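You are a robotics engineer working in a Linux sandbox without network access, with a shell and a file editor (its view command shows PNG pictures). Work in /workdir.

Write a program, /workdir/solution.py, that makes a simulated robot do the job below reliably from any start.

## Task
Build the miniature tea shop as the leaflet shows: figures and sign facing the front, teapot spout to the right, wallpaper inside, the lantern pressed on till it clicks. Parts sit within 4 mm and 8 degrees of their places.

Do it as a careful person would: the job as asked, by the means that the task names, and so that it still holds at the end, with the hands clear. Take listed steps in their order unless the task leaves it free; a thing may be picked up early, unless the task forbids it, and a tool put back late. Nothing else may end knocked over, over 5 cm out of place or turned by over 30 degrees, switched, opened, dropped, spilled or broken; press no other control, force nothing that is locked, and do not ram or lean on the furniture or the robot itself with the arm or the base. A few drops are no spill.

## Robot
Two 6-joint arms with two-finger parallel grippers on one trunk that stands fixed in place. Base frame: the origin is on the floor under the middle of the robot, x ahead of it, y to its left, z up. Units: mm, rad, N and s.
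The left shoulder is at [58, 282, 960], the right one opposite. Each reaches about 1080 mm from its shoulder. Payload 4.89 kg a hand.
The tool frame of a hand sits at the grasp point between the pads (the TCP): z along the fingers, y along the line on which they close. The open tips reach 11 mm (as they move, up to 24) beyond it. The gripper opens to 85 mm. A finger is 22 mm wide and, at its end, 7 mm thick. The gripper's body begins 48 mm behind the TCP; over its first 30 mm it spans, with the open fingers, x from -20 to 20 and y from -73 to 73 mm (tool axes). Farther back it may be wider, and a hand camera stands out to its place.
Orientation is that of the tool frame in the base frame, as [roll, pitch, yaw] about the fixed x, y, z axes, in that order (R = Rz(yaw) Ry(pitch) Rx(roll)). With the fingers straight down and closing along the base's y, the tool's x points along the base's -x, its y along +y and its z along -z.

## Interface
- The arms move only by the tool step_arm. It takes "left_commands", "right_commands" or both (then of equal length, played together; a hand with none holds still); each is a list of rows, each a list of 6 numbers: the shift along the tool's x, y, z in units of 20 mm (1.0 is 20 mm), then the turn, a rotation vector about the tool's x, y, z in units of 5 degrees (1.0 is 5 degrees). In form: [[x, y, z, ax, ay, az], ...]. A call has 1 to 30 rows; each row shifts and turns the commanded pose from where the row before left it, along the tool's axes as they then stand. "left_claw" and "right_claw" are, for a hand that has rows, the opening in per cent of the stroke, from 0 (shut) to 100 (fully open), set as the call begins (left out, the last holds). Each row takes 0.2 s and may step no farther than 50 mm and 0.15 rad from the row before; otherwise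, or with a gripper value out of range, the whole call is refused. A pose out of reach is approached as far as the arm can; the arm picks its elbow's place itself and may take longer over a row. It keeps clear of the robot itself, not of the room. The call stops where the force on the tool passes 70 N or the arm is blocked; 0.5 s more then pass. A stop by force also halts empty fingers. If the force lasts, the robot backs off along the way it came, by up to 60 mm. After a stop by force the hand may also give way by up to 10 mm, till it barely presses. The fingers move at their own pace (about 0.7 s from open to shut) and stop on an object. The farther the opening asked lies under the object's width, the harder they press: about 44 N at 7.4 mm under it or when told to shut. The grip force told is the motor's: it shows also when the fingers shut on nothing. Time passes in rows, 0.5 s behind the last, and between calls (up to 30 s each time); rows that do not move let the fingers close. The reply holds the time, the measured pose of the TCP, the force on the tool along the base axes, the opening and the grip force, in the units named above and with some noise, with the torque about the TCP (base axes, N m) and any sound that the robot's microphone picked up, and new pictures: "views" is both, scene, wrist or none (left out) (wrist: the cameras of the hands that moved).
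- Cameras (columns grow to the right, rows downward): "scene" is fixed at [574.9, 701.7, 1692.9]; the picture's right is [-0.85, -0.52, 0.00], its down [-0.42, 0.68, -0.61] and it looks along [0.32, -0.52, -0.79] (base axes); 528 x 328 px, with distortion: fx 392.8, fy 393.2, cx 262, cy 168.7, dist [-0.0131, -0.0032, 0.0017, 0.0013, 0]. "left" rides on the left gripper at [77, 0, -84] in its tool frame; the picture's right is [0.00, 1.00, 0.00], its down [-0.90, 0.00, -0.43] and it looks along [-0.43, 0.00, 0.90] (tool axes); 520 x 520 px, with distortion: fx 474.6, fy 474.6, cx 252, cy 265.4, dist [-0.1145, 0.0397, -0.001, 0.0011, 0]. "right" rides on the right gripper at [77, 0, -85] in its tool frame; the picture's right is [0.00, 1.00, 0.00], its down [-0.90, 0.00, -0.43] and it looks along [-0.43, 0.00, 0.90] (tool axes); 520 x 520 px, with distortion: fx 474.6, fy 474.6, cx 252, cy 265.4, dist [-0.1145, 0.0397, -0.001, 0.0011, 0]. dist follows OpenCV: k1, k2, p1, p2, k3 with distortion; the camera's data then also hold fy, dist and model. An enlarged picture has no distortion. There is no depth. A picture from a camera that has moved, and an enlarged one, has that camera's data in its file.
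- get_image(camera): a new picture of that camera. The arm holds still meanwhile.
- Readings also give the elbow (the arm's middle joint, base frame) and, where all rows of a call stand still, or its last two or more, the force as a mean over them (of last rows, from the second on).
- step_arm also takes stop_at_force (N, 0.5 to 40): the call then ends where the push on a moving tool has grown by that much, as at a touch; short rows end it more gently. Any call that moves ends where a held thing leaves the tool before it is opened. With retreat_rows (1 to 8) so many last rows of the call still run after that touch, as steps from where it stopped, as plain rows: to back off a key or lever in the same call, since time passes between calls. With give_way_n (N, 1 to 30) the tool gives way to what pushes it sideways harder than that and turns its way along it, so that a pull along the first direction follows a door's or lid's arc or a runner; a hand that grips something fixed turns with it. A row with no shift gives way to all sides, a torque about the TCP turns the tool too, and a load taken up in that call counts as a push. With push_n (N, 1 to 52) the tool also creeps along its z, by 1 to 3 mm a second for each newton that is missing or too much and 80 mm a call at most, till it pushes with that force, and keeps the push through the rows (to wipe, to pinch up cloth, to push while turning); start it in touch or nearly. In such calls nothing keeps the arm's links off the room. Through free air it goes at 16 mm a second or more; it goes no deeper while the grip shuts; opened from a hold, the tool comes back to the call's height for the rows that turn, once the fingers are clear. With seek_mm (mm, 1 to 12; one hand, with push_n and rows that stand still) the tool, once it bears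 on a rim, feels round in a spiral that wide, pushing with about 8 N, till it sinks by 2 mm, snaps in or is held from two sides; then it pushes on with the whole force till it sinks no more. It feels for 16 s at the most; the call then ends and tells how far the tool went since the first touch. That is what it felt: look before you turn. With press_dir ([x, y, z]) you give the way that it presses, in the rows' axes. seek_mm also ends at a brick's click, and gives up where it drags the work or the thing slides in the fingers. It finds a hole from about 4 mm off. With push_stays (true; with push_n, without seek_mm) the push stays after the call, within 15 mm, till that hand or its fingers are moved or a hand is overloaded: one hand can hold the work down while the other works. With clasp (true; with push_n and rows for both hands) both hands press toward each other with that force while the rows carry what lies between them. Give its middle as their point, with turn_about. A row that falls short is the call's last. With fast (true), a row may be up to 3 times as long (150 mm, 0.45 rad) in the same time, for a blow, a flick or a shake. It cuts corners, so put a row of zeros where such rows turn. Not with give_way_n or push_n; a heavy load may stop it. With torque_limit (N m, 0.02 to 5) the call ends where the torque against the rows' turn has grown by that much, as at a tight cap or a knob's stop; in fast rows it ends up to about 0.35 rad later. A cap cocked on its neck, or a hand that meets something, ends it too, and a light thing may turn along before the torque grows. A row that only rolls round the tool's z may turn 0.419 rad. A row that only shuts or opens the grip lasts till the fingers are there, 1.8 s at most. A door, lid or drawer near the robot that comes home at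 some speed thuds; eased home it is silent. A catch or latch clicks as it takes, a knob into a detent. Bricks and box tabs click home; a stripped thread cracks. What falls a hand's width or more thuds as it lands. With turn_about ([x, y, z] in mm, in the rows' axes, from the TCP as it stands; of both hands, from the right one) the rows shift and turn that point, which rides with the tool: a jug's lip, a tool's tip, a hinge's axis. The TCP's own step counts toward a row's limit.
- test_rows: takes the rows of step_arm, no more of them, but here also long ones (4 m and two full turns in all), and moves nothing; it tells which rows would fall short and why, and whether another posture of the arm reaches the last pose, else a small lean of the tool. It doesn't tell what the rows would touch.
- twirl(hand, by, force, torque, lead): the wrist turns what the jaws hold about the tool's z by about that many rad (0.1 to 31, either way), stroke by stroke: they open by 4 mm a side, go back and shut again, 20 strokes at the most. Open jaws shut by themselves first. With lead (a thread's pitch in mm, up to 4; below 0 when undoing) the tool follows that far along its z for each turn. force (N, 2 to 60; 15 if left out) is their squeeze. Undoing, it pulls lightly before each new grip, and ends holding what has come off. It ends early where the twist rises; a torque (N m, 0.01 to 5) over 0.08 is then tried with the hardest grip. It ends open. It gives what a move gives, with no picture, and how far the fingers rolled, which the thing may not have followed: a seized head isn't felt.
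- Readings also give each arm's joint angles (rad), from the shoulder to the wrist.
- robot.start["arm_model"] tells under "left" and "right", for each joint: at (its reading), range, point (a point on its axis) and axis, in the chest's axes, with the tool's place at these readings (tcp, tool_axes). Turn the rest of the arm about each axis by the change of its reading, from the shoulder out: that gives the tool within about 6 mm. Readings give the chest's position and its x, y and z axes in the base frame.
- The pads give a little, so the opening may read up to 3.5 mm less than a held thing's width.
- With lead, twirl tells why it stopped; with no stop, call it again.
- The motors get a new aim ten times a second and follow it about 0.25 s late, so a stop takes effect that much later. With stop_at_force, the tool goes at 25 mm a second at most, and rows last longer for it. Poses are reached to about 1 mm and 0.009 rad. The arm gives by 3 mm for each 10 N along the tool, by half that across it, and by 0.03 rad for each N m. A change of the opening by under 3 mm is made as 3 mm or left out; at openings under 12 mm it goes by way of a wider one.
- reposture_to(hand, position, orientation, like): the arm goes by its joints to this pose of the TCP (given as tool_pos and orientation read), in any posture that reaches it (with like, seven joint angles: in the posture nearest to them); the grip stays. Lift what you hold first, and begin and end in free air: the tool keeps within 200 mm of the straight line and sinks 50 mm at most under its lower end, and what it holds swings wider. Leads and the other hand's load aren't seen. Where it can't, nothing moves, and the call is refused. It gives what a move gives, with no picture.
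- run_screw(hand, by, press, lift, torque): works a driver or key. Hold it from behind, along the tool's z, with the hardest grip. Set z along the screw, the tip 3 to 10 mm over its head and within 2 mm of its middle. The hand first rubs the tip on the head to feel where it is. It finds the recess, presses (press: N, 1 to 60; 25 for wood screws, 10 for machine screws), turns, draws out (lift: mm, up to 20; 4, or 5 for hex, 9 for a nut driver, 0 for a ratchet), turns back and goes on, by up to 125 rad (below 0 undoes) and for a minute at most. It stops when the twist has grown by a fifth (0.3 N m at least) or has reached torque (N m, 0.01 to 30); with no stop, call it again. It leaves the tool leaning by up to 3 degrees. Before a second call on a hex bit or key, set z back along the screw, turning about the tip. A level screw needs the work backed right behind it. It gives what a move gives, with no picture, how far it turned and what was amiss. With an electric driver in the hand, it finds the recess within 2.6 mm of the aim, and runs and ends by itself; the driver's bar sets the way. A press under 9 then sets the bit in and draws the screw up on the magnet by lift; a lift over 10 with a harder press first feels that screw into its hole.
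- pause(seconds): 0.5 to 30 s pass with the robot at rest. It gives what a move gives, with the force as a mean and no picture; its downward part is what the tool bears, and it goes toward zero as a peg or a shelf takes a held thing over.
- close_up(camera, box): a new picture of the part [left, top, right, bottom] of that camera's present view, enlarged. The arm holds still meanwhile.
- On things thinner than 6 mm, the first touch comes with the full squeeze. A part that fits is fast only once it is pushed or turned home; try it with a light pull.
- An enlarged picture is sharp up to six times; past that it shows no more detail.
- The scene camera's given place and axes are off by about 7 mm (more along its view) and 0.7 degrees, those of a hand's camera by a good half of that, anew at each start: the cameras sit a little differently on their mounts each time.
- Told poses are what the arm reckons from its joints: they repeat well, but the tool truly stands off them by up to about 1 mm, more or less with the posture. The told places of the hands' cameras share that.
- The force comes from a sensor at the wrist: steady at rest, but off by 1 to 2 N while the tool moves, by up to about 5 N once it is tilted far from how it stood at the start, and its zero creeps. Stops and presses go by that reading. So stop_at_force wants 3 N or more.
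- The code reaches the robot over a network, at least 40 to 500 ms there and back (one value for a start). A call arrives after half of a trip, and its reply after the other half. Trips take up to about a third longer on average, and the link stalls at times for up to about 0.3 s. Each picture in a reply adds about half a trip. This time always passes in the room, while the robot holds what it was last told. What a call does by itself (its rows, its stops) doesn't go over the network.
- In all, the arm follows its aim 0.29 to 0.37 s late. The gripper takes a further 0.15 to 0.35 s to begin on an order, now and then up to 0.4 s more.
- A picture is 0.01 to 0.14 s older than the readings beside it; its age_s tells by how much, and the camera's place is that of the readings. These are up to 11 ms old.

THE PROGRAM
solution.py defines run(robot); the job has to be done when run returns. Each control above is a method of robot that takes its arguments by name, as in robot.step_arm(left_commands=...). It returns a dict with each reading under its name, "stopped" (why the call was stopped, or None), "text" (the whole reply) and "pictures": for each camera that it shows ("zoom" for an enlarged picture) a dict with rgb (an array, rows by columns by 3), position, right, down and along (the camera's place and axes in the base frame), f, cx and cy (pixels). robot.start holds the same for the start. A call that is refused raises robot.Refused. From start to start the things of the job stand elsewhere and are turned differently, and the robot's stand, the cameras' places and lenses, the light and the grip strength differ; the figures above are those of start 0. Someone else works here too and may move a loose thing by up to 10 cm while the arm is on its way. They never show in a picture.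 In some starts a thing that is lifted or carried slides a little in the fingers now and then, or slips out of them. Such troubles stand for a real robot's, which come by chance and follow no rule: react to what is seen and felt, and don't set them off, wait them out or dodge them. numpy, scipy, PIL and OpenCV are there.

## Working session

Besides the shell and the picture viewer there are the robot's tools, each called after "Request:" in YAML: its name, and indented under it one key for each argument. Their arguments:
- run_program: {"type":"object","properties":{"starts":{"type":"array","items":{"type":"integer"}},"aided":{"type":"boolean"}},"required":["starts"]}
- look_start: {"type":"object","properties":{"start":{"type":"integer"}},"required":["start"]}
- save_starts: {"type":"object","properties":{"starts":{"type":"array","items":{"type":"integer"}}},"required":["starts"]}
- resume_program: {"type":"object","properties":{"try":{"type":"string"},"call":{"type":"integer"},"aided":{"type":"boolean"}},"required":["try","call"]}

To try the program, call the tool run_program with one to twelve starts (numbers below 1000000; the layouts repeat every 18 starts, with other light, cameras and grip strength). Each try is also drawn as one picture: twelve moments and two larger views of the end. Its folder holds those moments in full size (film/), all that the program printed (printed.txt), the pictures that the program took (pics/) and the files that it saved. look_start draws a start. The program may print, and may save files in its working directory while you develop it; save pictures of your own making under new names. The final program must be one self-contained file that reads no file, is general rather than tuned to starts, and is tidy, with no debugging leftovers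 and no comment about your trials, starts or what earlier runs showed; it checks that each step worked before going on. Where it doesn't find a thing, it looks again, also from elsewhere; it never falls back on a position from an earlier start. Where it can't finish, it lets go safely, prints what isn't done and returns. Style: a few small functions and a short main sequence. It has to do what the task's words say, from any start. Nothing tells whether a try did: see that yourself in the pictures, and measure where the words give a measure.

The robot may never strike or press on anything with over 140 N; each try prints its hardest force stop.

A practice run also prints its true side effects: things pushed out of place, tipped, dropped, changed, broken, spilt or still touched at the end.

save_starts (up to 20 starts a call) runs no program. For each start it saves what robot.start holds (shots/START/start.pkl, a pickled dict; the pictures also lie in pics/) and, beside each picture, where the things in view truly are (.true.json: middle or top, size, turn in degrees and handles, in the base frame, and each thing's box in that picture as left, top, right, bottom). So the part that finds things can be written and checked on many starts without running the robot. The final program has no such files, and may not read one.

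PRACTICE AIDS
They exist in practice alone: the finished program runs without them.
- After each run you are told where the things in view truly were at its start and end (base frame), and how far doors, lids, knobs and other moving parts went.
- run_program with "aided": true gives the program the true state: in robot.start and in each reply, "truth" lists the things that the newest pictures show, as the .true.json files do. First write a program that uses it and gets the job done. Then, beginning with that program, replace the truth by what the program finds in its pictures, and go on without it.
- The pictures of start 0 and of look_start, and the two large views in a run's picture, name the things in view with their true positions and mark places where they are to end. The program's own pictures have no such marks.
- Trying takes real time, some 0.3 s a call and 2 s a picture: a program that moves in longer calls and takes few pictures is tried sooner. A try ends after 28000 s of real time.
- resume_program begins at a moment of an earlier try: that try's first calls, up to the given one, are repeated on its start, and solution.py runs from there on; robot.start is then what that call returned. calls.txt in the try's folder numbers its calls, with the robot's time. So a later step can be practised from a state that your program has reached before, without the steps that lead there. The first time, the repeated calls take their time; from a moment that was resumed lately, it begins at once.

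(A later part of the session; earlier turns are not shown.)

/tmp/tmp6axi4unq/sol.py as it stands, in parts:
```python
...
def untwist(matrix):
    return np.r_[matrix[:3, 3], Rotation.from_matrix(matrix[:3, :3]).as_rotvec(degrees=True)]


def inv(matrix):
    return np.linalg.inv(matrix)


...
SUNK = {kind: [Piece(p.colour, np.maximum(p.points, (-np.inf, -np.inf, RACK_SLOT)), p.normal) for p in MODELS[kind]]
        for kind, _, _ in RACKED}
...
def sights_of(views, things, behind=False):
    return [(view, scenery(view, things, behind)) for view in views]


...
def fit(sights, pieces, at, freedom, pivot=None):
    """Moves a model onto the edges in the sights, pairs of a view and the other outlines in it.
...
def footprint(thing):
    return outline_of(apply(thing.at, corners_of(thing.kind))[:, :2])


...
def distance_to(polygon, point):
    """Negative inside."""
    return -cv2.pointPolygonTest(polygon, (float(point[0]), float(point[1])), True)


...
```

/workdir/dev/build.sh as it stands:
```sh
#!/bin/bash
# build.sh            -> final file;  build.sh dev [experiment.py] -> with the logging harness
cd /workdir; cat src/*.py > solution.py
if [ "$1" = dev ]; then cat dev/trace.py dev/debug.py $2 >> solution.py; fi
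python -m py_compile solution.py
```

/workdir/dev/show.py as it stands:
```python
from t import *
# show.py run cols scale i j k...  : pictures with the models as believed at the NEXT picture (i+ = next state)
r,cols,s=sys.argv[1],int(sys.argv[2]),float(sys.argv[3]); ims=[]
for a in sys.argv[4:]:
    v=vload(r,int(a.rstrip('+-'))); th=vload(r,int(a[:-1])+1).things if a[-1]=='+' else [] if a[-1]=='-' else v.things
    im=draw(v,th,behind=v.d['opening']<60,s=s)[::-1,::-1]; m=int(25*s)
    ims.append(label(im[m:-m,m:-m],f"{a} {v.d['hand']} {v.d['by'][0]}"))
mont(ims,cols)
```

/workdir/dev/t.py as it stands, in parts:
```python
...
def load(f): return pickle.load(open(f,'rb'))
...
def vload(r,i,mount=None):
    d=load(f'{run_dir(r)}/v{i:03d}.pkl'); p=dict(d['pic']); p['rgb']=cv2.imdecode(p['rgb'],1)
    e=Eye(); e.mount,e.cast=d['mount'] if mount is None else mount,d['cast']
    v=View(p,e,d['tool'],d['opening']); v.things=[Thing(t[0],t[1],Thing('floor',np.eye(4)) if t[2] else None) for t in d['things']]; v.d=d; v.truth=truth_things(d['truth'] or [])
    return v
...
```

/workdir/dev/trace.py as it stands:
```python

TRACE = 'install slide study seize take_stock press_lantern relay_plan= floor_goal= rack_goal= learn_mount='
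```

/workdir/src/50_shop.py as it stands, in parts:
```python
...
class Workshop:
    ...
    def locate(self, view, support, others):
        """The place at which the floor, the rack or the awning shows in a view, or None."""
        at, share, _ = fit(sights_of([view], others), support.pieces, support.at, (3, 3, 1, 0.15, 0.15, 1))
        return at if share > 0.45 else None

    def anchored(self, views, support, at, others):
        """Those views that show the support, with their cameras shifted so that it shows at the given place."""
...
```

Request:
resume_program:
  try: "031_start175"
  call: 937

```text
start 175: the program ran to its end; ended at 2862 s after 8 calls; force stops 0; side effects: shop side wall is still touched; picture: runs/034_start175/film.png
truly, at the start (base frame, mm): miniature shop floor middle [857.0, 111.0, 755.0], turned -85.0 degrees; miniature dresser middle [980.0, -302.0, 776.0], turned 123.0 degrees; miniature counter middle [937.0, -82.0, 760.0], turned -176.0 degrees; miniature tea urn middle [805.0, -209.0, 767.0], turned -108.0 degrees; miniature teapot middle [864.0, -141.0, 753.0], turned -94.0 degrees; miniature cake middle [842.0, -433.0, 749.0], turned 69.0 degrees; miniature table middle [1005.0, -162.0, 758.0], turned -85.0 degrees; miniature stool middle [670.0, 49.0, 753.0], turned 25.0 degrees; miniature stool middle [870.0, -350.0, 753.0], turned 172.0 degrees; miniature plant pot middle [730.0, -103.0, 760.0], turned -115.0 degrees; miniature bush middle [715.0, -327.0, 762.0], turned -65.0 degrees; miniature lamp post middle [933.0, -219.0, 777.0], turned 1.0 degrees; small cat figure middle [720.0, -172.0, 769.0], turned -73.0 degrees; small frog figure middle [670.0, -113.0, 768.0], turned -171.0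 degrees; small rabbit figure middle [685.0, -254.0, 775.0], turned -170.0 degrees; long miniature wall middle [909.0, 456.0, 813.0], turned -74.0 degrees
truly, at the end (base frame, mm): miniature shop floor middle [789.0, 85.0, 755.0], turned -85.0 degrees; miniature dresser middle [837.0, 167.0, 798.0], turned -86.0 degrees; miniature counter middle [794.0, 86.0, 782.0], turned 94.0 degrees; miniature tea urn middle [850.0, 10.0, 789.0], turned 169.0 degrees; miniature teapot middle [791.0, 123.0, 806.0], turned -85.0 degrees; miniature cake middle [797.0, 47.0, 802.0], turned 139.0 degrees; miniature table middle [724.0, 141.0, 780.0], turned -24.0 degrees; miniature stool middle [728.0, 96.0, 775.0], turned -60.0 degrees; miniature plant pot middle [729.0, 28.0, 782.0], turned 159.0 degrees; miniature bush middle [729.0, 28.0, 815.0], turned -151.0 degrees; miniature lamp post middle [734.0, -32.0, 799.0], turned 151.0 degrees; small cat figure middle [841.0, 89.0, 791.0], turned -86.0 degrees; small frog figure middle [720.0, 187.0, 808.0], turned -86.0 degrees; small rabbit figure middle [728.0, 95.0, 815.0], turned -86.0 degrees; long miniature wall middle [871.0, 92.0, 811.0], turned -85.0 degrees; short miniature wall middle [820.0, 214.0, 816.0], turned 5.0 degrees
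[843.  -47.9 894. ] [-2.5  0.1 -9.1] [-0.38, -0.09, 0.0] []
[843.5 -48.7 881.5] [ 0.8 -6.2 -4.2] [0.02, -0.26, -0.15] []
[842.5 -39.4 898.7] [-0.4 -4.1 -0.3] [0.11, -0.08, -0.05] []
[842.7 -38.8 938.5] [-1.4 -0.7 -0.1] [0.08, -0.15, -0.01] []
[ 893.3  508.2 1029.6] [-0.6 -1.4  0. ] [0.08, -0.06, -0.08] []
[894.2 508.8 908.8] [-1.1 -1.6  0.2] [0.09, -0.11, -0.11] []
```

```bash
cd /workdir
bash dev/build.sh dev; awk 'length>120' src/*.py; df -h . | tail -1; du -sh runs
```

```text
/dev/vda        252G   12G   70G  14% /
9.7G	runs
```

Request:
run_program:
  starts: [192,193,194,195,196,197,198,199,200,201,202,203]
  aided: true

```text
start 192: the program ran to its end; ended at 1972 s after 722 calls; force stops 0; side effects: none; picture: runs/035_start192/film.png
truly, at the start (base frame, mm): miniature shop floor middle [903.0, 55.0, 755.0], turned -175.0 degrees; miniature dresser middle [738.0, -434.0, 776.0], turned 26.0 degrees; miniature counter middle [973.0, -154.0, 760.0], turned -99.0 degrees; miniature tea urn middle [647.0, 38.0, 767.0], turned -13.0 degrees; miniature teapot middle [959.0, -251.0, 753.0], turned 140.0 degrees; miniature cake middle [893.0, -293.0, 749.0], turned -73.0 degrees; miniature table middle [807.0, -187.0, 758.0], turned 28.0 degrees; miniature stool middle [701.0, 39.0, 753.0], turned 74.0 degrees; miniature stool middle [810.0, -420.0, 753.0], turned 68.0 degrees; miniature plant pot middle [818.0, -88.0, 760.0], turned -93.0 degrees; miniature bush middle [911.0, -106.0, 762.0], turned -111.0 degrees; miniature lamp post middle [797.0, -355.0, 777.0], turned -83.0 degrees; small cat figure middle [669.0, -144.0, 769.0], turned -89.0 degrees; small frog figure middle [681.0, -200.0, 768.0], turned -90.0 degrees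; small rabbit figure middle [650.0, -291.0, 775.0], turned -79.0 degrees; long miniature wall middle [948.0, 400.0, 813.0], turned -99.0 degrees
truly, at the end (base frame, mm): miniature shop floor middle [798.0, 56.0, 755.0], turned -162.0 degrees; miniature dresser middle [888.0, 28.0, 798.0], turned -162.0 degrees; miniature counter middle [800.0, 50.0, 782.0], turned -162.0 degrees; miniature tea urn middle [738.0, -21.0, 789.0], turned -175.0 degrees; miniature teapot middle [836.0, 62.0, 806.0], turned -163.0 degrees; miniature cake middle [763.0, 39.0, 802.0], turned 145.0 degrees; miniature table middle [838.0, 132.0, 780.0], turned -110.0 degrees; miniature stool middle [795.0, 118.0, 775.0], turned -89.0 degrees; miniature stool middle [882.0, 146.0, 775.0], turned -67.0 degrees; miniature plant pot middle [728.0, 101.0, 782.0], turned 130.0 degrees; miniature bush middle [728.0, 101.0, 815.0], turned -23.0 degrees; miniature lamp post middle [672.0, 82.0, 799.0], turned 146.0 degrees; small cat figure middle [814.0, 6.0, 791.0], turned -163.0 degrees; small frog figure middle [882.0, 147.0, 808.0], turned -163.0 degrees; small rabbit figure middle [795.0, 118.0, 815.0], turned -163.0 degrees; long miniature wall middle [823.0, -22.0, 811.0], turned -162.0 degrees

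start 193: the program ran to its end; ended at 2200 s after 748 calls; force stops 0; side effects: none; picture: runs/035_start193/film.png
truly, at the start (base frame, mm): miniature shop floor middle [857.0, 111.0, 755.0], turned -85.0 degrees; miniature dresser middle [980.0, -302.0, 776.0], turned 123.0 degrees; miniature counter middle [937.0, -82.0, 760.0], turned -176.0 degrees; miniature tea urn middle [805.0, -209.0, 767.0], turned -108.0 degrees; miniature teapot middle [864.0, -141.0, 753.0], turned -94.0 degrees; miniature cake middle [842.0, -433.0, 749.0], turned 69.0 degrees; miniature table middle [1005.0, -162.0, 758.0], turned -85.0 degrees; miniature stool middle [670.0, 49.0, 753.0], turned 25.0 degrees; miniature stool middle [870.0, -350.0, 753.0], turned 172.0 degrees; miniature plant pot middle [730.0, -103.0, 760.0], turned -115.0 degrees; miniature bush middle [715.0, -327.0, 762.0], turned -65.0 degrees; miniature lamp post middle [933.0, -219.0, 777.0], turned 1.0 degrees; small cat figure middle [720.0, -172.0, 769.0], turned -73.0 degrees; small frog figure middle [670.0, -113.0, 768.0], turned -171.0 degrees; small rabbit figure middle [685.0, -254.0, 775.0], turned -170.0 degrees; long miniature wall middle [909.0, 456.0, 813.0], turned -74.0 degrees
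truly, at the end (base frame, mm): miniature shop floor middle [787.0, 85.0, 755.0], turned -85.0 degrees; miniature dresser middle [836.0, 167.0, 798.0], turned -85.0 degrees; miniature counter middle [793.0, 85.0, 782.0], turned -85.0 degrees; miniature tea urn middle [848.0, 10.0, 789.0], turned 167.0 degrees; miniature teapot middle [789.0, 124.0, 806.0], turned -85.0 degrees; miniature cake middle [796.0, 47.0, 802.0], turned -16.0 degrees; miniature table middle [722.0, 142.0, 780.0], turned -17.0 degrees; miniature stool middle [726.0, 96.0, 775.0], turned -61.0 degrees; miniature stool middle [718.0, 187.0, 775.0], turned 89.0 degrees; miniature plant pot middle [727.0, 28.0, 782.0], turned 160.0 degrees; miniature bush middle [728.0, 28.0, 815.0], turned -151.0 degrees; miniature lamp post middle [732.0, -32.0, 799.0], turned 156.0 degrees; small cat figure middle [839.0, 89.0, 791.0], turned -84.0 degrees; small frog figure middle [718.0, 187.0, 808.0], turned -86.0 degrees; small rabbit figure middle [726.0, 96.0, 815.0], turned -86.0 degrees; long miniature wall middle [869.0, 92.0, 811.0], turned -85.0 degrees
Mishap: the frog is jammed.

start 194: the program ran to its end; ended at 2414 s after 861 calls; force stops 0; side effects: none; picture: runs/035_start194/film.png
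truly, at the start (base frame, mm): miniature shop floor middle [818.0, 94.0, 755.0], turned 96.0 degrees; miniature dresser middle [933.0, -306.0, 776.0], turned 46.0 degrees; miniature counter middle [992.0, -185.0, 760.0], turned -167.0 degrees; miniature tea urn middle [965.0, -90.0, 767.0], turned 106.0 degrees; miniature teapot middle [835.0, -213.0, 753.0], turned -113.0 degrees; miniature cake middle [833.0, -377.0, 749.0], turned 146.0 degrees; miniature table middle [1010.0, -310.0, 758.0], turned -117.0 degrees; miniature stool middle [649.0, 76.0, 753.0], turned -119.0 degrees; miniature stool middle [941.0, -367.0, 753.0], turned -3.0 degrees; miniature plant pot middle [805.0, -114.0, 760.0], turned -99.0 degrees; miniature bush middle [730.0, -311.0, 762.0], turned -152.0 degrees; miniature lamp post middle [762.0, -384.0, 777.0], turned -10.0 degrees; small cat figure middle [669.0, -85.0, 769.0], turned -73.0 degrees; small frog figure middle [687.0, -192.0, 768.0], turned -71.0 degrees; small rabbit figure middle [761.0, -184.0, 775.0], turned -117.0 degrees; long miniature wall middle [994.0, 439.0, 813.0], turned -83.0 degrees
truly, at the end (base frame, mm): miniature shop floor middle [778.0, 65.0, 755.0], turned 96.0 degrees; miniature dresser middle [731.0, -18.0, 798.0], turned 96.0 degrees; miniature counter middle [772.0, 64.0, 782.0], turned 96.0 degrees; miniature teapot middle [777.0, 26.0, 806.0], turned 96.0 degrees; miniature cake middle [768.0, 101.0, 802.0], turned -119.0 degrees; miniature table middle [844.0, 9.0, 780.0], turned -141.0 degrees; miniature stool middle [849.0, -37.0, 775.0], turned -65.0 degrees; miniature plant pot middle [836.0, 123.0, 782.0], turned -93.0 degrees; miniature bush middle [836.0, 122.0, 815.0], turned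 68.0 degrees; miniature lamp post middle [831.0, 182.0, 799.0], turned -179.0 degrees; small cat figure middle [726.0, 60.0, 791.0], turned 99.0 degrees; small frog figure middle [849.0, -37.0, 808.0], turned 98.0 degrees; small rabbit figure middle [839.0, 55.0, 815.0], turned 95.0 degrees; long miniature wall middle [697.0, 56.0, 811.0], turned 96.0 degrees; short miniature wall middle [748.0, -65.0, 816.0], turned -174.0 degrees; short miniature wall middle [724.0, 186.0, 816.0], turned 6.0 degrees
Mishap: the right hand was stopped on its way (stopped in row 30 (right hand): the held thing left the tool; the commanded pose is now the measured one).
Mishap: the stool is not where it was.

start 195: the program ran to its end; ended at 2727 s after 1005 calls; force stops 0; side effects: none; picture: runs/035_start195/film.png
truly, at the start (base frame, mm): miniature shop floor middle [876.0, 155.0, 755.0], turned -89.0 degrees; miniature dresser middle [1000.0, -32.0, 776.0], turned -148.0 degrees; miniature counter middle [983.0, -134.0, 760.0], turned 1.0 degrees; miniature tea urn middle [1067.0, 250.0, 767.0], turned 123.0 degrees; miniature teapot middle [837.0, -153.0, 753.0], turned -102.0 degrees; miniature cake middle [983.0, -226.0, 749.0], turned -135.0 degrees; miniature table middle [805.0, -282.0, 758.0], turned -125.0 degrees; miniature stool middle [1038.0, -242.0, 753.0], turned -55.0 degrees; miniature stool middle [672.0, 100.0, 753.0], turned 92.0 degrees; miniature plant pot middle [848.0, -68.0, 760.0], turned -83.0 degrees; miniature bush middle [775.0, -91.0, 762.0], turned 67.0 degrees; miniature lamp post middle [874.0, -283.0, 777.0], turned 4.0 degrees; small cat figure middle [697.0, 17.0, 769.0], turned -91.0 degrees; small frog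 figure middle [664.0, -45.0, 768.0], turned -65.0 degrees; small rabbit figure middle [674.0, -233.0, 775.0], turned -86.0 degrees; long miniature wall middle [933.0, 522.0, 813.0], turned -78.0 degrees
truly, at the end (base frame, mm): miniature shop floor middle [798.0, 122.0, 755.0], turned -75.0 degrees; miniature dresser middle [831.0, 212.0, 798.0], turned -75.0 degrees; miniature counter middle [803.0, 124.0, 782.0], turned 105.0 degrees; miniature teapot middle [794.0, 161.0, 806.0], turned -75.0 degrees; miniature cake middle [813.0, 88.0, 802.0], turned -176.0 degrees; miniature table middle [724.0, 168.0, 780.0], turned 160.0 degrees; miniature stool middle [712.0, 212.0, 775.0], turned 30.0 degrees; miniature stool middle [736.0, 123.0, 775.0], turned 16.0 degrees; miniature plant pot middle [749.0, 56.0, 782.0], turned -158.0 degrees; miniature bush middle [749.0, 56.0, 815.0], turned -8.0 degrees; miniature lamp post middle [764.0, -2.0, 799.0], turned -71.0 degrees; small cat figure middle [848.0, 135.0, 791.0], turned -75.0 degrees; small frog figure middle [712.0, 212.0, 808.0], turned -76.0 degrees; small rabbit figure middle [736.0, 123.0, 815.0], turned -76.0 degrees; long miniature wall middle [877.0, 143.0, 811.0], turned -75.0 degrees; short miniature wall middle [806.0, 255.0, 816.0], turned 15.0 degrees
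Mishap: the awning is jammed.
Mishap: the awning slipped out of the fingers.
Mishap: the short wall slipped out of the fingers.

start 196: the program ran to its end; ended at 1992 s after 753 calls; force stops 0; side effects: none; picture: runs/035_start196/film.png
truly, at the start (base frame, mm): miniature shop floor middle [858.0, 55.0, 755.0], turned -29.0 degrees; miniature dresser middle [765.0, -415.0, 776.0], turned -15.0 degrees; miniature counter middle [983.0, -269.0, 760.0], turned -89.0 degrees; miniature tea urn middle [633.0, -47.0, 767.0], turned -43.0 degrees; miniature teapot middle [912.0, -226.0, 753.0], turned 64.0 degrees; miniature cake middle [981.0, -387.0, 749.0], turned 69.0 degrees; miniature table middle [995.0, -143.0, 758.0], turned 18.0 degrees; miniature stool middle [896.0, -403.0, 753.0], turned -135.0 degrees; miniature stool middle [786.0, -328.0, 753.0], turned -78.0 degrees; miniature plant pot middle [841.0, -154.0, 760.0], turned -116.0 degrees; miniature bush middle [867.0, -486.0, 762.0], turned 17.0 degrees; miniature lamp post middle [845.0, -315.0, 777.0], turned 59.0 degrees; small cat figure middle [744.0, -223.0, 769.0], turned -62.0 degrees; small frog figure middle [681.0, -141.0, 768.0], turned 111.0 degrees; small rabbit figure middle [688.0, -292.0, 775.0], turned -79.0 degrees; long miniature wall middle [959.0, 371.0, 813.0], turned -87.0 degrees
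truly, at the end (base frame, mm): miniature shop floor middle [770.0, 101.0, 755.0], turned -1.0 degrees; miniature dresser middle [693.0, 156.0, 798.0], turned 0.0 degrees; miniature counter middle [770.0, 107.0, 782.0], turned -1.0 degrees; miniature tea urn middle [851.0, 155.0, 789.0], turned -68.0 degrees; miniature teapot middle [732.0, 107.0, 806.0], turned -1.0 degrees; miniature cake middle [808.0, 106.0, 802.0], turned 103.0 degrees; miniature table middle [708.0, 42.0, 780.0], turned 172.0 degrees; miniature stool middle [661.0, 42.0, 775.0], turned -136.0 degrees; miniature stool middle [754.0, 41.0, 775.0], turned -78.0 degrees; miniature plant pot middle [822.0, 36.0, 782.0], turned -115.0 degrees; miniature bush middle [822.0, 37.0, 815.0], turned 146.0 degrees; miniature lamp post middle [881.0, 35.0, 799.0], turned -159.0 degrees; small cat figure middle [771.0, 153.0, 791.0], turned 2.0 degrees; small frog figure middle [661.0, 42.0, 808.0], turned -5.0 degrees; small rabbit figure middle [754.0, 41.0, 815.0], turned -2.0 degrees; long miniature wall middle [772.0, 183.0, 811.0], turned -1.0 degrees
Mishap: the urn is not where it was.

start 197: the program ran to its end; ended at 2026 s after 725 calls; force stops 0; side effects: none; picture: runs/035_start197/film.png
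truly, at the start (base frame, mm): miniature shop floor middle [827.0, 21.0, 755.0], turned -12.0 degrees; miniature dresser middle [910.0, -367.0, 776.0], turned 105.0 degrees; miniature counter middle [950.0, -209.0, 760.0], turned -85.0 degrees; miniature tea urn middle [633.0, -65.0, 767.0], turned -125.0 degrees; miniature teapot middle [754.0, -167.0, 753.0], turned -103.0 degrees; miniature cake middle [1033.0, -251.0, 749.0], turned -153.0 degrees; miniature table middle [1037.0, -94.0, 758.0], turned 117.0 degrees; miniature stool middle [646.0, -369.0, 753.0], turned 169.0 degrees; miniature stool middle [798.0, -306.0, 753.0], turned -78.0 degrees; miniature plant pot middle [833.0, -176.0, 760.0], turned -108.0 degrees; miniature bush middle [630.0, 64.0, 762.0], turned 107.0 degrees; miniature lamp post middle [701.0, -449.0, 777.0], turned -35.0 degrees; small cat figure middle [794.0, -253.0, 769.0], turned -69.0 degrees; small frog figure middle [695.0, -214.0, 768.0], turned -77.0 degrees; small rabbit figure middle [656.0, -294.0, 775.0], turned 172.0 degrees; long miniature wall middle [980.0, 357.0, 813.0], turned -112.0 degrees
truly, at the end (base frame, mm): miniature shop floor middle [744.0, 34.0, 755.0], turned -14.0 degrees; miniature dresser middle [682.0, 107.0, 798.0], turned -14.0 degrees; miniature counter middle [746.0, 40.0, 782.0], turned -14.0 degrees; miniature tea urn middle [835.0, 68.0, 789.0], turned 176.0 degrees; miniature teapot middle [709.0, 49.0, 806.0], turned -14.0 degrees; miniature cake middle [783.0, 31.0, 802.0], turned 114.0 degrees; miniature table middle [670.0, -9.0, 780.0], turned -107.0 degrees; miniature stool middle [625.0, 2.0, 775.0], turned 155.0 degrees; miniature stool middle [714.0, -20.0, 775.0], turned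 -92.0 degrees; miniature plant pot middle [779.0, -40.0, 782.0], turned -121.0 degrees; miniature bush middle [780.0, -40.0, 815.0], turned 92.0 degrees; miniature lamp post middle [838.0, -54.0, 799.0], turned -50.0 degrees; small cat figure middle [756.0, 85.0, 791.0], turned -13.0 degrees; small frog figure middle [626.0, 2.0, 808.0], turned -16.0 degrees; small rabbit figure middle [715.0, -19.0, 815.0], turned -14.0 degrees; long miniature wall middle [763.0, 114.0, 811.0], turned -14.0 degrees
Mishap: the fingers did not close on the floor.

start 198: the program ran to its end; ended at 2560 s after 915 calls; force stops 0; side effects: none; picture: runs/035_start198/film.png
truly, at the start (base frame, mm): miniature shop floor middle [908.0, 104.0, 755.0], turned -88.0 degrees; miniature dresser middle [1075.0, -378.0, 776.0], turned -174.0 degrees; miniature counter middle [1048.0, -241.0, 760.0], turned 111.0 degrees; miniature tea urn middle [807.0, -168.0, 767.0], turned 126.0 degrees; miniature teapot middle [817.0, -86.0, 753.0], turned -88.0 degrees; miniature cake middle [880.0, -304.0, 749.0], turned 0.0 degrees; miniature table middle [961.0, -322.0, 758.0], turned 159.0 degrees; miniature stool middle [697.0, 80.0, 753.0], turned 8.0 degrees; miniature stool middle [749.0, -43.0, 753.0], turned 151.0 degrees; miniature plant pot middle [760.0, -108.0, 760.0], turned -93.0 degrees; miniature bush middle [970.0, -137.0, 762.0], turned -139.0 degrees; miniature lamp post middle [780.0, -332.0, 777.0], turned -126.0 degrees; small cat figure middle [692.0, -22.0, 769.0], turned -93.0 degrees; small frog figure middle [722.0, -167.0, 768.0], turned 19.0 degrees; small rabbit figure middle [676.0, -278.0, 775.0], turned -70.0 degrees; long miniature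 wall middle [1005.0, 434.0, 813.0], turned -103.0 degrees
truly, at the end (base frame, mm): miniature shop floor middle [756.0, 160.0, 755.0], turned -101.0 degrees; miniature dresser middle [826.0, 226.0, 798.0], turned -101.0 degrees; miniature counter middle [762.0, 159.0, 782.0], turned -101.0 degrees; miniature tea urn middle [794.0, 71.0, 789.0], turned 24.0 degrees; miniature teapot middle [769.0, 196.0, 806.0], turned -102.0 degrees; miniature cake middle [754.0, 122.0, 802.0], turned -102.0 degrees; miniature table middle [710.0, 233.0, 780.0], turned -63.0 degrees; miniature stool middle [720.0, 278.0, 775.0], turned -109.0 degrees; miniature stool middle [701.0, 188.0, 775.0], turned 49.0 degrees; miniature plant pot middle [683.0, 122.0, 782.0], turned 166.0 degrees; miniature bush middle [683.0, 122.0, 815.0], turned -38.0 degrees; miniature lamp post middle [672.0, 63.0, 799.0], turned 133.0 degrees; small cat figure middle [807.0, 150.0, 791.0], turned -101.0 degrees; small frog figure middle [720.0, 278.0, 808.0], turned -103.0 degrees; small rabbit figure middle [702.0, 188.0, 815.0], turned -103.0 degrees; long miniature wall middle [837.0, 144.0, 811.0], turned -101.0 degrees
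Mishap: the floor is not where it was.
Mishap: the right hand was stopped on its way (stopped in row 6 (right hand): the held thing left the tool; the commanded pose is now the measured one).

start 199: the program ran to its end; ended at 2218 s after 837 calls; force stops 0; side effects: none; picture: runs/035_start199/film.png
truly, at the start (base frame, mm): miniature shop floor middle [864.0, -40.0, 755.0], turned -87.0 degrees; miniature dresser middle [978.0, -270.0, 776.0], turned -6.0 degrees; miniature counter middle [789.0, -408.0, 760.0], turned 88.0 degrees; miniature tea urn middle [669.0, -155.0, 767.0], turned 8.0 degrees; miniature teapot middle [830.0, -254.0, 753.0], turned -104.0 degrees; miniature cake middle [730.0, -289.0, 749.0], turned -94.0 degrees; miniature table middle [985.0, -381.0, 758.0], turned 101.0 degrees; miniature stool middle [903.0, -330.0, 753.0], turned -38.0 degrees; miniature stool middle [883.0, -530.0, 753.0], turned -144.0 degrees; miniature plant pot middle [765.0, -228.0, 760.0], turned 98.0 degrees; miniature bush middle [717.0, 52.0, 762.0], turned 6.0 degrees; miniature lamp post middle [914.0, -221.0, 777.0], turned 27.0 degrees; small cat figure middle [664.0, -228.0, 769.0], turned -72.0 degrees; small frog figure middle [668.0, -296.0, 768.0], turned -100.0 degrees; small rabbit figure middle [673.0, -411.0, 775.0], turned -68.0 degrees; long miniature wall middle [1029.0, 269.0, 813.0], turned -86.0 degrees
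truly, at the end (base frame, mm): miniature shop floor middle [755.0, -41.0, 755.0], turned -87.0 degrees; miniature counter middle [761.0, -41.0, 782.0], turned -87.0 degrees; miniature teapot middle [759.0, -3.0, 806.0], turned -86.0 degrees; miniature cake middle [763.0, -78.0, 802.0], turned 179.0 degrees; miniature table middle [692.0, 18.0, 780.0], turned -126.0 degrees; miniature stool middle [695.0, -28.0, 775.0], turned -125.0 degrees; miniature stool middle [689.0, 64.0, 775.0], turned 130.0 degrees; miniature plant pot middle [694.0, -96.0, 782.0], turned 12.0 degrees; miniature bush middle [694.0, -96.0, 815.0], turned -80.0 degrees; miniature lamp post middle [697.0, -156.0, 799.0], turned -60.0 degrees; small cat figure middle [807.0, -38.0, 791.0], turned -87.0 degrees; small frog figure middle [689.0, 64.0, 808.0], turned -88.0 degrees; small rabbit figure middle [695.0, -28.0, 815.0], turned -87.0 degrees; long miniature wall middle [837.0, -37.0, 811.0], turned -87.0 degrees; short miniature wall middle [790.0, 87.0, 816.0], turned 3.0 degrees; short miniature wall middle [803.0, -164.0, 816.0], turned -177.0 degrees
Mishap: the bush is not where it was.
Mishap: the sign is not where it was.

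start 200: the program ran to its end; ended at 1879 s after 728 calls; force stops 0; side effects: none; picture: runs/035_start200/film.png
truly, at the start (base frame, mm): miniature shop floor middle [820.0, 47.0, 755.0], turned -30.0 degrees; miniature dresser middle [664.0, -407.0, 776.0], turned 6.0 degrees; miniature counter middle [995.0, -298.0, 760.0], turned 78.0 degrees; miniature tea urn middle [903.0, -366.0, 767.0], turned 113.0 degrees; miniature teapot middle [926.0, -166.0, 753.0], turned -65.0 degrees; miniature cake middle [827.0, -453.0, 749.0], turned -62.0 degrees; miniature table middle [857.0, -157.0, 758.0], turned -60.0 degrees; miniature stool middle [818.0, -312.0, 753.0], turned -89.0 degrees; miniature stool middle [836.0, -239.0, 753.0], turned -71.0 degrees; miniature plant pot middle [756.0, -203.0, 760.0], turned -114.0 degrees; miniature bush middle [919.0, -296.0, 762.0], turned 67.0 degrees; miniature lamp post middle [758.0, -421.0, 777.0], turned 115.0 degrees; small cat figure middle [658.0, -149.0, 769.0], turned 58.0 degrees; small frog figure middle [674.0, -264.0, 768.0], turned -92.0 degrees; small rabbit figure middle [676.0, -345.0, 775.0], turned -133.0 degrees; long miniature wall middle [984.0, 417.0, 813.0], turned -80.0 degrees
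truly, at the end (base frame, mm): miniature shop floor middle [792.0, 91.0, 755.0], turned -3.0 degrees; miniature dresser middle [716.0, 150.0, 798.0], turned -3.0 degrees; miniature counter middle [792.0, 97.0, 782.0], turned -3.0 degrees; miniature tea urn middle [874.0, 142.0, 789.0], turned -96.0 degrees; miniature teapot middle [755.0, 99.0, 806.0], turned 1.0 degrees; miniature cake middle [829.0, 95.0, 802.0], turned 116.0 degrees; miniature table middle [727.0, 34.0, 780.0], turned -62.0 degrees; miniature stool middle [681.0, 36.0, 775.0], turned -84.0 degrees; miniature plant pot middle [841.0, 25.0, 782.0], turned 24.0 degrees; miniature bush middle [841.0, 25.0, 815.0], turned 134.0 degrees; miniature lamp post middle [901.0, 22.0, 799.0], turned -68.0 degrees; small cat figure middle [794.0, 143.0, 791.0], turned -4.0 degrees; small frog figure middle [681.0, 37.0, 808.0], turned -5.0 degrees; small rabbit figure middle [773.0, 32.0, 815.0], turned -3.0 degrees; long miniature wall middle [795.0, 173.0, 811.0], turned -3.0 degrees; short miniature wall middle [668.0, 139.0, 816.0], turned 87.0 degrees

start 201: the program ran to its end; ended at 2564 s after 882 calls; force stops 0; side effects: none; picture: runs/035_start201/film.png
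truly, at the start (base frame, mm): miniature shop floor middle [897.0, 149.0, 755.0], turned -91.0 degrees; miniature dresser middle [1085.0, -312.0, 776.0], turned -65.0 degrees; miniature counter middle [808.0, -151.0, 760.0], turned -119.0 degrees; miniature tea urn middle [700.0, 90.0, 767.0], turned -45.0 degrees; miniature teapot middle [875.0, -49.0, 753.0], turned -79.0 degrees; miniature cake middle [968.0, -187.0, 749.0], turned 153.0 degrees; miniature table middle [965.0, -77.0, 758.0], turned 126.0 degrees; miniature stool middle [671.0, 155.0, 753.0], turned 160.0 degrees; miniature stool middle [760.0, 114.0, 753.0], turned -140.0 degrees; miniature plant pot middle [821.0, -37.0, 760.0], turned -5.0 degrees; miniature bush middle [678.0, 29.0, 762.0], turned -93.0 degrees; miniature lamp post middle [936.0, -327.0, 777.0], turned -9.0 degrees; small cat figure middle [671.0, -47.0, 769.0], turned -55.0 degrees; small frog figure middle [674.0, -148.0, 768.0], turned -88.0 degrees; small rabbit figure middle [759.0, -309.0, 775.0], turned -119.0 degrees; long miniature wall middle [986.0, 473.0, 813.0], turned -92.0 degrees
truly, at the end (base frame, mm): miniature shop floor middle [828.0, 134.0, 755.0], turned -90.0 degrees; miniature counter middle [834.0, 134.0, 782.0], turned -90.0 degrees; miniature teapot middle [834.0, 172.0, 806.0], turned -92.0 degrees; miniature cake middle [835.0, 96.0, 802.0], turned 173.0 degrees; miniature table middle [768.0, 196.0, 780.0], turned -170.0 degrees; miniature stool middle [768.0, 242.0, 775.0], turned 71.0 degrees; miniature stool middle [768.0, 150.0, 775.0], turned 130.0 degrees; miniature plant pot middle [764.0, 82.0, 782.0], turned -139.0 degrees; miniature bush middle [764.0, 82.0, 815.0], turned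 177.0 degrees; miniature lamp post middle [765.0, 22.0, 799.0], turned -99.0 degrees; small frog figure middle [768.0, 242.0, 808.0], turned -91.0 degrees; small rabbit figure middle [768.0, 150.0, 815.0], turned -91.0 degrees; long miniature wall middle [910.0, 134.0, 811.0], turned -90.0 degrees; short miniature wall middle [871.0, 260.0, 816.0], turned 0.0 degrees; short miniature wall middle [870.0, 8.0, 816.0], turned -180.0 degrees; striped awning middle [870.0, 134.0, 879.0], turned -90.0 degrees
Mishap: the counter slipped out of the fingers.
Mishap: the left hand was stopped on its way (stopped in row 4 (left hand): the held thing left the tool; the commanded pose is now the measured one).

start 202: the program ran to its end; ended at 3491 s after 1089 calls; force stops 0; side effects: none; picture: runs/035_start202/film.png
truly, at the start (base frame, mm): miniature shop floor middle [890.0, 60.0, 755.0], turned -87.0 degrees; miniature dresser middle [796.0, -271.0, 776.0], turned -94.0 degrees; miniature counter middle [1044.0, -175.0, 760.0], turned -98.0 degrees; miniature tea urn middle [725.0, 49.0, 767.0], turned 76.0 degrees; miniature teapot middle [869.0, -145.0, 753.0], turned -8.0 degrees; miniature cake middle [1034.0, 42.0, 749.0], turned -46.0 degrees; miniature table middle [739.0, -20.0, 758.0], turned 124.0 degrees; miniature stool middle [937.0, -154.0, 753.0], turned 16.0 degrees; miniature stool middle [784.0, -386.0, 753.0], turned -39.0 degrees; miniature plant pot middle [750.0, -94.0, 760.0], turned -86.0 degrees; miniature bush middle [659.0, -184.0, 762.0], turned -44.0 degrees; miniature lamp post middle [987.0, -342.0, 777.0], turned -163.0 degrees; small cat figure middle [651.0, -88.0, 769.0], turned 3.0 degrees; small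 frog figure middle [805.0, -172.0, 768.0], turned 4.0 degrees; small rabbit figure middle [694.0, -287.0, 775.0], turned -113.0 degrees; long miniature wall middle [979.0, 402.0, 813.0], turned -101.0 degrees
truly, at the end (base frame, mm): miniature shop floor middle [723.0, 121.0, 755.0], turned -86.0 degrees; miniature dresser middle [773.0, 202.0, 798.0], turned -86.0 degrees; miniature counter middle [729.0, 121.0, 782.0], turned 94.0 degrees; miniature tea urn middle [783.0, 44.0, 789.0], turned -10.0 degrees; miniature teapot middle [727.0, 159.0, 806.0], turned -86.0 degrees; miniature cake middle [731.0, 83.0, 802.0], turned 77.0 degrees; miniature table middle [660.0, 178.0, 780.0], turned 39.0 degrees; miniature stool middle [657.0, 225.0, 775.0], turned 151.0 degrees; miniature stool middle [663.0, 133.0, 775.0], turned -125.0 degrees; miniature plant pot middle [663.0, 64.0, 782.0], turned -172.0 degrees; miniature bush middle [664.0, 64.0, 815.0], turned -130.0 degrees; miniature lamp post middle [667.0, 5.0, 799.0], turned -79.0 degrees; small cat figure middle [776.0, 124.0, 791.0], turned -86.0 degrees; small frog figure middle [656.0, 225.0, 808.0], turned -87.0 degrees; small rabbit figure middle [663.0, 133.0, 815.0], turned -87.0 degrees; long miniature wall middle [805.0, 126.0, 811.0], turned -86.0 degrees
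Mishap: the short wall does not sit right.
Mishap: out of place: long wall.
Mishap: there is no way to get at the long wall.
Mishap: there is no way to get at the long wall.
Mishap: there is no way to get at the long wall.
Mishap: there is no way to get at the long wall.
Mishap: there is no way to get at the long wall.
Mishap: there is no way to get at the long wall.
Mishap: there is no way to get at the long wall.
Stopped: there is no way to get at the long wall. Not fitted: long wall.

start 203: the program ran to its end; ended at 1982 s after 803 calls; force stops 0; side effects: none; picture: runs/035_start203/film.png
truly, at the start (base frame, mm): miniature shop floor middle [919.0, 31.0, 755.0], turned -90.0 degrees; miniature dresser middle [988.0, -189.0, 776.0], turned 27.0 degrees; miniature counter middle [691.0, -52.0, 760.0], turned 155.0 degrees; miniature tea urn middle [876.0, -477.0, 767.0], turned -15.0 degrees; miniature teapot middle [884.0, -171.0, 753.0], turned 8.0 degrees; miniature cake middle [793.0, -108.0, 749.0], turned -90.0 degrees; miniature table middle [754.0, 122.0, 758.0], turned -38.0 degrees; miniature stool middle [776.0, -198.0, 753.0], turned 170.0 degrees; miniature stool middle [940.0, -243.0, 753.0], turned 101.0 degrees; miniature plant pot middle [825.0, -200.0, 760.0], turned -85.0 degrees; miniature bush middle [938.0, -300.0, 762.0], turned -14.0 degrees; miniature lamp post middle [721.0, -353.0, 777.0], turned 121.0 degrees; small cat figure middle [671.0, -144.0, 769.0], turned 164.0 degrees; small frog figure middle [663.0, -207.0, 768.0], turned 128.0 degrees; small rabbit figure middle [652.0, -297.0, 775.0], turned -89.0 degrees; long miniature wall middle [969.0, 406.0, 813.0], turned -78.0 degrees
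truly, at the end (base frame, mm): miniature shop floor middle [742.0, 47.0, 755.0], turned -89.0 degrees; miniature dresser middle [797.0, 126.0, 798.0], turned -90.0 degrees; miniature counter middle [749.0, 47.0, 782.0], turned -89.0 degrees; miniature teapot middle [748.0, 85.0, 806.0], turned -89.0 degrees; miniature cake middle [749.0, 9.0, 802.0], turned -179.0 degrees; miniature table middle [682.0, 109.0, 780.0], turned -128.0 degrees; miniature stool middle [682.0, 63.0, 775.0], turned 80.0 degrees; miniature stool middle [681.0, 155.0, 775.0], turned -103.0 degrees; miniature plant pot middle [679.0, -5.0, 782.0], turned -164.0 degrees; miniature bush middle [678.0, -4.0, 815.0], turned -103.0 degrees; miniature lamp post middle [680.0, -65.0, 799.0], turned 32.0 degrees; small cat figure middle [794.0, 48.0, 791.0], turned -89.0 degrees; small frog figure middle [681.0, 155.0, 808.0], turned -91.0 degrees; small rabbit figure middle [682.0, 64.0, 815.0], turned -90.0 degrees; long miniature wall middle [824.0, 48.0, 811.0], turned -89.0 degrees; short miniature wall middle [783.0, 174.0, 816.0], turned 0.0 degrees
```

```bash
cd /workdir/dev
grep -h "weight" ../runs/035_*/log.txt | python -c "
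import sys,re,collections
d=collections.defaultdict(list)
for l in sys.stdin:
    m=re.search(r'weight (.*) (-?[\d.]+) calls (\d+)',l); d[m[1]].append((float(m[2]),int(m[3])))
for k,v in d.items(): print(k,len(v),min(v)[0],sorted(v)[len(v)//2][0],max(v)[0],[x for x in v if x[1]>1])
"; for s in 193 195; do grep -B7 "jammed" ../runs/035_start$s/log.txt | cut -c1-200; done
```

```text
urn 18 -0.2 0.9 1.4 []
stool 27 -0.3 0.6 2.0 []
cat 12 -0.3 0.9 1.6 []
dresser 15 0.1 0.8 3.1 []
counter 20 0.3 1.2 2.7 [(2.7, 5)]
cake 13 0.1 0.7 1.3 []
teapot 12 0.1 0.6 1.3 []
table 14 -0.1 0.8 3.3 []
frog 13 0.2 0.8 1.7 [(0.9, 8)]
rabbit 12 -0.2 0.8 3.4 [(3.4, 3)]
plant pot 12 0.4 1.2 2.9 []
lamp post 12 -0.2 0.7 2.3 []
bush 14 -0.4 1.2 1.8 []
lantern 12 0.4 0.9 1.2 []
long wall 12 1.4 2.3 2.9 []
short wall 29 0.1 0.8 2.1 []
awning 16 0.8 1.7 2.8 [(1.7, 8)]
sign 12 0.0 0.8 1.3 []
[323|955]     way frog m0.69 [-0.  -0.4  2.3] 3
[323|955]  seize frog(669.8,-113.8,740.0,-169.7) Plan(0.0 left w36 yaw90 tilt0 x-0 ->(718.3,187.6,780.0,-85.4))
[327|973]     pic v083 left seize
[327|973]     refit frog(669.8,-114.4,740.0,-170.5) m0.66 d[ 0.   0.6 -0.8]
[333|985]     ~ left {'left_claw': 0.0} pos [669.8, -114.5, 792.7] F [-0.5, 0.9, 3.0] T [-0.13, -0.01, -0.01] open 35.9 
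[334|985]    pic v084 left take
[342|1004]    weight frog 0.9 calls 8
[346|1011]  !! TROUBLE the frog is jammed
[57|213]  relay_plan awning(705.1,286.1,740.0,90.4) = Plan(0.0 left w52 yaw0 tilt0 x-0 ->(720.9,446.1,740.0,90.4))
[57|213]  seize awning(705.1,286.1,740.0,90.4) Plan(0.0 left w52 yaw0 tilt0 x-0 ->(720.9,446.1,740.0,90.4))
[59|218]     pic v023 left seize
[59|218]     refit awning(705.2,285.9,740.0,90.4) m0.72 d[-0.2 -0.1 -0. ]
[65|228]     ~ left {'left_claw': 0.0} pos [705.4, 286.1, 762.9] F [-1.2, 1.1, 3.8] T [-0.17, -0.07, 0.01] open 52.0 
[66|228]    pic v024 left take
[74|243]    weight awning 1.7 calls 8
[78|248]  !! TROUBLE the awning is jammed
```

```bash
cd /workdir/dev; python sum.py 035_start202 | cut -c1-190 | head -32
```

```text
== 035_start202
table: [369|1057] refit table(658.8,181.7,762,-86.7) m0.31 d[-2.4 -0 -0 ]
press_lantern lantern: [542|1484] {'push_n': 25} heard: snap
press_lantern lantern: [552|1518] take_stock
short wall: [668|1890] seek [-0.9, 2, -0.5]~ left {'push_n': 10, 'seek_
short wall: [679|1925] way short wall m0.37 [ 0.3 -4.8 0.1] 3
short wall: [679|1925] sits short wall False [ 0.5 -4 -0 0.4 -0.1 0.1]
short wall: [679|1925] !! TROUBLE the short wall does not sit right
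short wall: [680|1932] take_stock
short wall: [704|2014] fallen? short wall m0.34 n494 [773.3 0.3 815.5] up [ 0 0.4 10 ] lean 2 true None 4 11s
short wall: [713|2052] fallen? short wall m0.33 n1251 [773.4 0.5 815.7] up [-0 0.4 10 ] lean 2 true None 8 18s
short wall: [713|2052] hunted short wall(773.7,-2,748,-176.3) floor
short wall: [729|2127] way short wall m0.37 [-0 -4.8 0.2] 3
short wall: [729|2127] sits short wall False [ 0.4 -4 -0 0.4 -0 0.1]
sign: [856|2480] take_stock
sign: [879|2558] fallen? long wall m0.35 n1027 [806.1 125.8 810.6] up [ 0 0.1 -10 ] lean 180 true [ -1.1 0.2 0.4 -179.7 0 ] 4 12s
sign: [888|2600] fallen? long wall m0.35 n1941 [806.1 125.9 810.6] up [ 0 0.1 -10 ] lean 180 true [ -1.1 0.1 0.4 -179.7 0 ] 8 18s
sign: [888|2600] hunted long wall(805.6,125.8,873.6,93.7) None fallen
sign: [888|2600] rescue NONE
sign: [889|2632] take_stock
sign: [912|2709] fallen? long wall m0.35 n1037 [806 125.8 810.5] up [ 0 0.1 -10 ] lean 180 true [ -1 0.2 0.5 -179.7 0 ] 4 10s
sign: [921|2748] fallen? long wall m0.35 n1961 [806.1 125.9 810.7] up [ -0 0.1 -10 ] lean 180 true [ -1.1 0.1 0.3 -179.7 0 ] 8 19s
sign: [921|2748] hunted long wall(805.6,125.9,873.7,93.7) None fallen
sign: [921|2748] rescue NONE
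sign: [922|2779] take_stock
sign: [945|2856] fallen? long wall m0.36 n1051 [806.1 125.8 810.6] up [ -0 0.1 -10 ] lean 180 true [ -1.1 0.2 0.4 -179.7 0 ] 4 9s
sign: [954|2894] fallen? long wall m0.35 n1959 [806.1 125.9 810.6] up [ -0 0.1 -10 ] lean 180 true [ -1.1 0.1 0.4 -179.7 0 ] 8 15s
sign: [954|2894] hunted long wall(805.6,125.9,873.6,93.7) None fallen
sign: [954|2894] rescue NONE
sign: [955|2920] take_stock
sign: [978|2996] fallen? long wall m0.35 n1038 [805.9 125.9 810.4] up [ -0 0.1 -10 ] lean 180 true [ -0.9 0.1 0.6 -179.7 0 ] 4 8s
sign: [987|3033] fallen? long wall m0.35 n1961 [806 126 810.4] up [ -0 0.1 -10 ] lean 179 true [ -1 0 0.6 -179.7 0 ] 8 14s
```

```bash
cd /workdir/dev; awk -F'[][|]' '($2>=664 && $2<=679) || ($2>=845 && $2<=856)' ../runs/035_start202/log.txt | cut -c1-200; cat > t47.py <<'E'
from t import *
import collections
err=collections.defaultdict(list)
for d in sorted(sum([glob.glob(f'/workdir/runs/{p}*') for p in sys.argv[1:]],[])):
    run=d.split('/')[-1]; n=len(glob.glob(d+'/v*.pkl'))
    if run[-3:]=='175': continue
    ids=[i for i in range(n) if 'check_shop' in load(f'{d}/v{i:03d}.pkl')['by'][:3]]
    for g in np.split(ids,np.where(np.diff(ids)>1)[0]+1):
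        if not len(g): continue
        vs=[vload(run,k) for k in g]; things=vs[0].things; fl=things[0]
        vs=Workshop.anchored(NS(locate=lambda *a:Workshop.locate(None,*a)),vs,fl,fl.at,things[1:])
        for th in things[2:]:
            if th.kind not in SUNK+('awning',) or distance_to(footprint(fl),th.middle)>0: continue
            si=sights_of(vs,[o for o in things if o is not th])
            at,sh,c=fit(si,th.pieces,th.at,(3,3,0,2*(th.kind in SUNK),0,4)); o=untwist(inv(th.at)@at)
            err[th.kind].append((*o[[0,1,3,5]],sh))
            if sh<.4 or abs(o).max()>2.5: print(run,g[0],len(vs),th.kind,o,round(sh,2),c)
for k,e in err.items(): e=np.array(e); print(k,len(e),'sd',e.std(0),'mean',e.mean(0))
E
python t47.py 035 031
```

```text
[664|1860]    pic v159 right views_of
[665|1866]    inspect floor [ 0.2 -0.  -0.1  0.  -0.   0. ] 0.88 aside [ 1.   0.2  0.2  0.  -0.2 -0.1] [0.76, 0.78] [0.57] true None
[667|1871]    ~ left {'stop_at_force': 6} pos [772.5, -2.2, 875.0] F [-0.3, -0.7, -0.2] T [0.08, -0.04, -0.05] open 8.1 stopped in row 9 (left hand): touch
[668|1890]    ~ left {'push_n': 10, 'seek_mm': 4} pos [771.7, 0.6, 862.9] F [0.5, -5.7, 8.8] T [-0.4, -0.12, 0.78] open 9.3 the left tool went since the first touch: [-0.9, 2.0, -0.5]
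[668|1890]    lowered short wall True [ 0.  -0.6 -0.4  1.2  0.6 -2.6]
[671|1896]  study short wall(772.1,-2.8,748.0,-176.7)
[675|1912]     pic v160 right views_of
[677|1918]     pic v161 right views_of
[679|1925]     pic v162 right views_of
[679|1925]     way short wall m0.37 [ 0.3 -4.8  0.1] 3
[679|1925]    sits short wall False [ 0.5 -4.  -0.   0.4 -0.1  0.1]
[679|1925]    placed short wall true-meant None
[679|1925]  !! TROUBLE the short wall does not sit right
[846|2441]     pic v212 left views_of
[846|2441]     way sign m0.33 [ 0.1 -0.4 -0.3] 3
[846|2441]    sits sign True [ 0.1 -0.6 -0.4 -0.4  0.  -0.2]
[846|2441]    placed sign true-meant None
[849|2455]   pic v213 left views_of
[851|2459]   pic v214 left views_of
[853|2465]   pic v215 left views_of
[855|2472]   pic v216 left views_of
[856|2480] take_stockTraceback (most recent call last):
  File "/workdir/dev/t47.py", line 13, in <module>
    if th.kind not in SUNK+('awning',) or distance_to(footprint(fl),th.middle)>0: continue
                      ~~~~^~~~~~~~~~~~
TypeError: unsupported operand type(s) for +: 'dict' and 'tuple'
```

```bash
cd /workdir/dev; sed -i "s/SUNK+('awning',)/(*SUNK,'awning')/" t47.py; python t47.py 035 031; python show.py 035_start202 4 0.8 213 214 215 216 160 161 162; grep -n "SUNK\|SYMMETRY =" ../src/10_models.py; sed -n '/^class Thing/,$p' ../src/10_models.py; sed -n '/^def posed/,/^@/p' ../src/10_models.py;  grep -n "wall" ../src/10_models.py
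```

```text
031_start184 219 4 long wall [-0.1  -0.88  0.   -2.8   0.   -0.01] 0.82 2409
031_start184 237 4 long wall [ 0.22 -0.4   0.   -2.8  -0.    0.04] 0.81 2421
031_start184 281 4 long wall [ 0.11 -3.28  0.    0.97 -0.   -0.05] 0.6 1036
031_start184 306 4 long wall [-0.   -4.1  -0.   -1.99  0.   -0.02] 0.6 1146
031_start188 253 4 short wall [-0.45 -0.19  0.   -0.03 -0.   -0.24] 0.4 241
031_start191 230 4 long wall [ 0.36 -2.94  0.   -1.25  0.   -0.  ] 0.86 1139
035_start196 185 4 long wall [0.3  3.18 0.   1.46 0.   0.03] 0.77 1255
035_start197 179 4 long wall [-0.54  3.42  0.    1.48  0.   -0.02] 0.83 1527
035_start197 179 4 short wall [-0.44 -0.75  0.   -0.3   0.   -0.16] 0.37 207
035_start198 229 4 long wall [ 0.29 -3.68  0.   -1.75 -0.    0.03] 0.57 1049
035_start200 178 4 long wall [ 0.09  3.7   0.    1.65 -0.    0.02] 0.79 1417
035_start201 224 4 long wall [ 0.41 -3.4   0.   -1.55 -0.    0.  ] 0.79 1587
035_start202 213 4 long wall [ 0.31 -4.11  0.   -1.9   0.   -0.03] 0.6 1049
035_start203 192 4 long wall [-0.2  -2.73  0.   -1.25 -0.   -0.01] 0.83 1146
awning 27 sd [0.24 0.39 0.   0.16 0.06] mean [ 0.03  0.08 -0.   -0.06  0.84]
long wall 39 sd [0.34 1.79 1.03 0.03 0.09] mean [ 0.05 -0.64 -0.46 -0.01  0.75]
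short wall 64 sd [0.29 0.21 0.42 0.24 0.11] mean [-0.03 -0.44 -0.07 -0.1   0.58]
sign 22 sd [0.39 0.41 0.64 0.34 0.1 ] mean [ 0.25 -0.35  0.15 -0.13  0.57]
181:SUNK = {kind: [Piece(p.colour, np.maximum(p.points, (-np.inf, -np.inf, RACK_SLOT)), p.normal) for p in MODELS[kind]]
184:                                        for kind, x, y in RACKED for p in SUNK[kind]]
186:SYMMETRY = {kind: 0 for kind in MODELS}  # the least turn that leaves a thing as it was
248:        if self.base and self.kind in SUNK:
249:            return SUNK[self.kind]
class Thing:
    """local is its place in the room, or on the base that it stands in.

    While that is not known it is None, and clue may tell at which place the thing was lost.
    """
    kind: str
    local: np.ndarray = None
    base: 'Thing' = None
    clue: np.ndarray = None

    @property
    def known(self):
        return self.local is not None and (not self.base or self.base.known)

    @property
    def at(self):
        return self.base.at @ self.local if self.base else self.local

    @at.setter
    def at(self, at):
        self.local = inv(self.base.at) @ at if self.base else at

    @property
    def pieces(self):
        if self.base and self.kind in SUNK:
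            return SUNK[self.kind]
        return posed(self.kind, self.at) if self.known else MODELS[self.kind]

    @property
    def middle(self):
        return apply(self.at, middle_of(self.kind))

    @property
    def fallen(self):
        """Whether it is known to be anywhere but in a base or upright on the table."""
        standing = (0, 0, 1, TABLE - FOOT.get(self.kind, 0))
        return self.known and not self.base and not np.allclose(self.at[2], standing, atol=0.01)

    def lose(self, clue=None):
        self.local, self.base, self.clue = None, None, clue


def posed(kind, at):
    """A model's pieces as they are lit in that attitude: the more a flat face looks up, the brighter it is."""
    pieces, up = [], at[2, :3]
    for piece in MODELS[kind] if lean_of(at) > 30 else []:
        boxy = len(piece.points) == 8
        gain = max(up @ piece.normal, 0) - piece.normal[2] - 0.5 if piece.normal else -0.5 * boxy
        pieces.append(replace(piece, light=0.26 * gain))
        for normal in np.diag(np.sign(up))[np.abs(up) > 0.3] if boxy else []:
            face = piece.points[np.argsort(piece.points @ normal)[4:]]
            pieces.append(Piece(piece.colour, face, tuple(normal), light=0.26 * (up @ normal - 0.5)))
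    return pieces or MODELS[kind]


@dataclass(eq=False)
74:def wall(paper, half):
168:    'long wall': wall('mint', 130) + patch('black', (-21, 21), (-4,), (82, 113), (0, -1, 0)),
169:    'short wall': (wall('pink', 34) + [Piece('cocoa', ring(20, 0)[:, [0, 2, 1]] + (0, -4, 87.5), (0, -1, 0)),
179:RACK_SLOT = 12.0  # how deep the walls and the sign stand in the rack
180:RACKED = [('long wall', 0, 60), ('short wall', -70, 0), ('short wall', 70, 0), ('sign', 0, -60)]
188:                                        'long wall', 'short wall', 'sign')}, counter=180, awning=180)
191:    'full rack': (('cream',), 136, 130, 4), 'long wall': (('cream',), 136, 130, 4),
192:    'short wall': (('cream',), 136, 34, 4), 'sign': (('rust',), 54, 45, 3),
```

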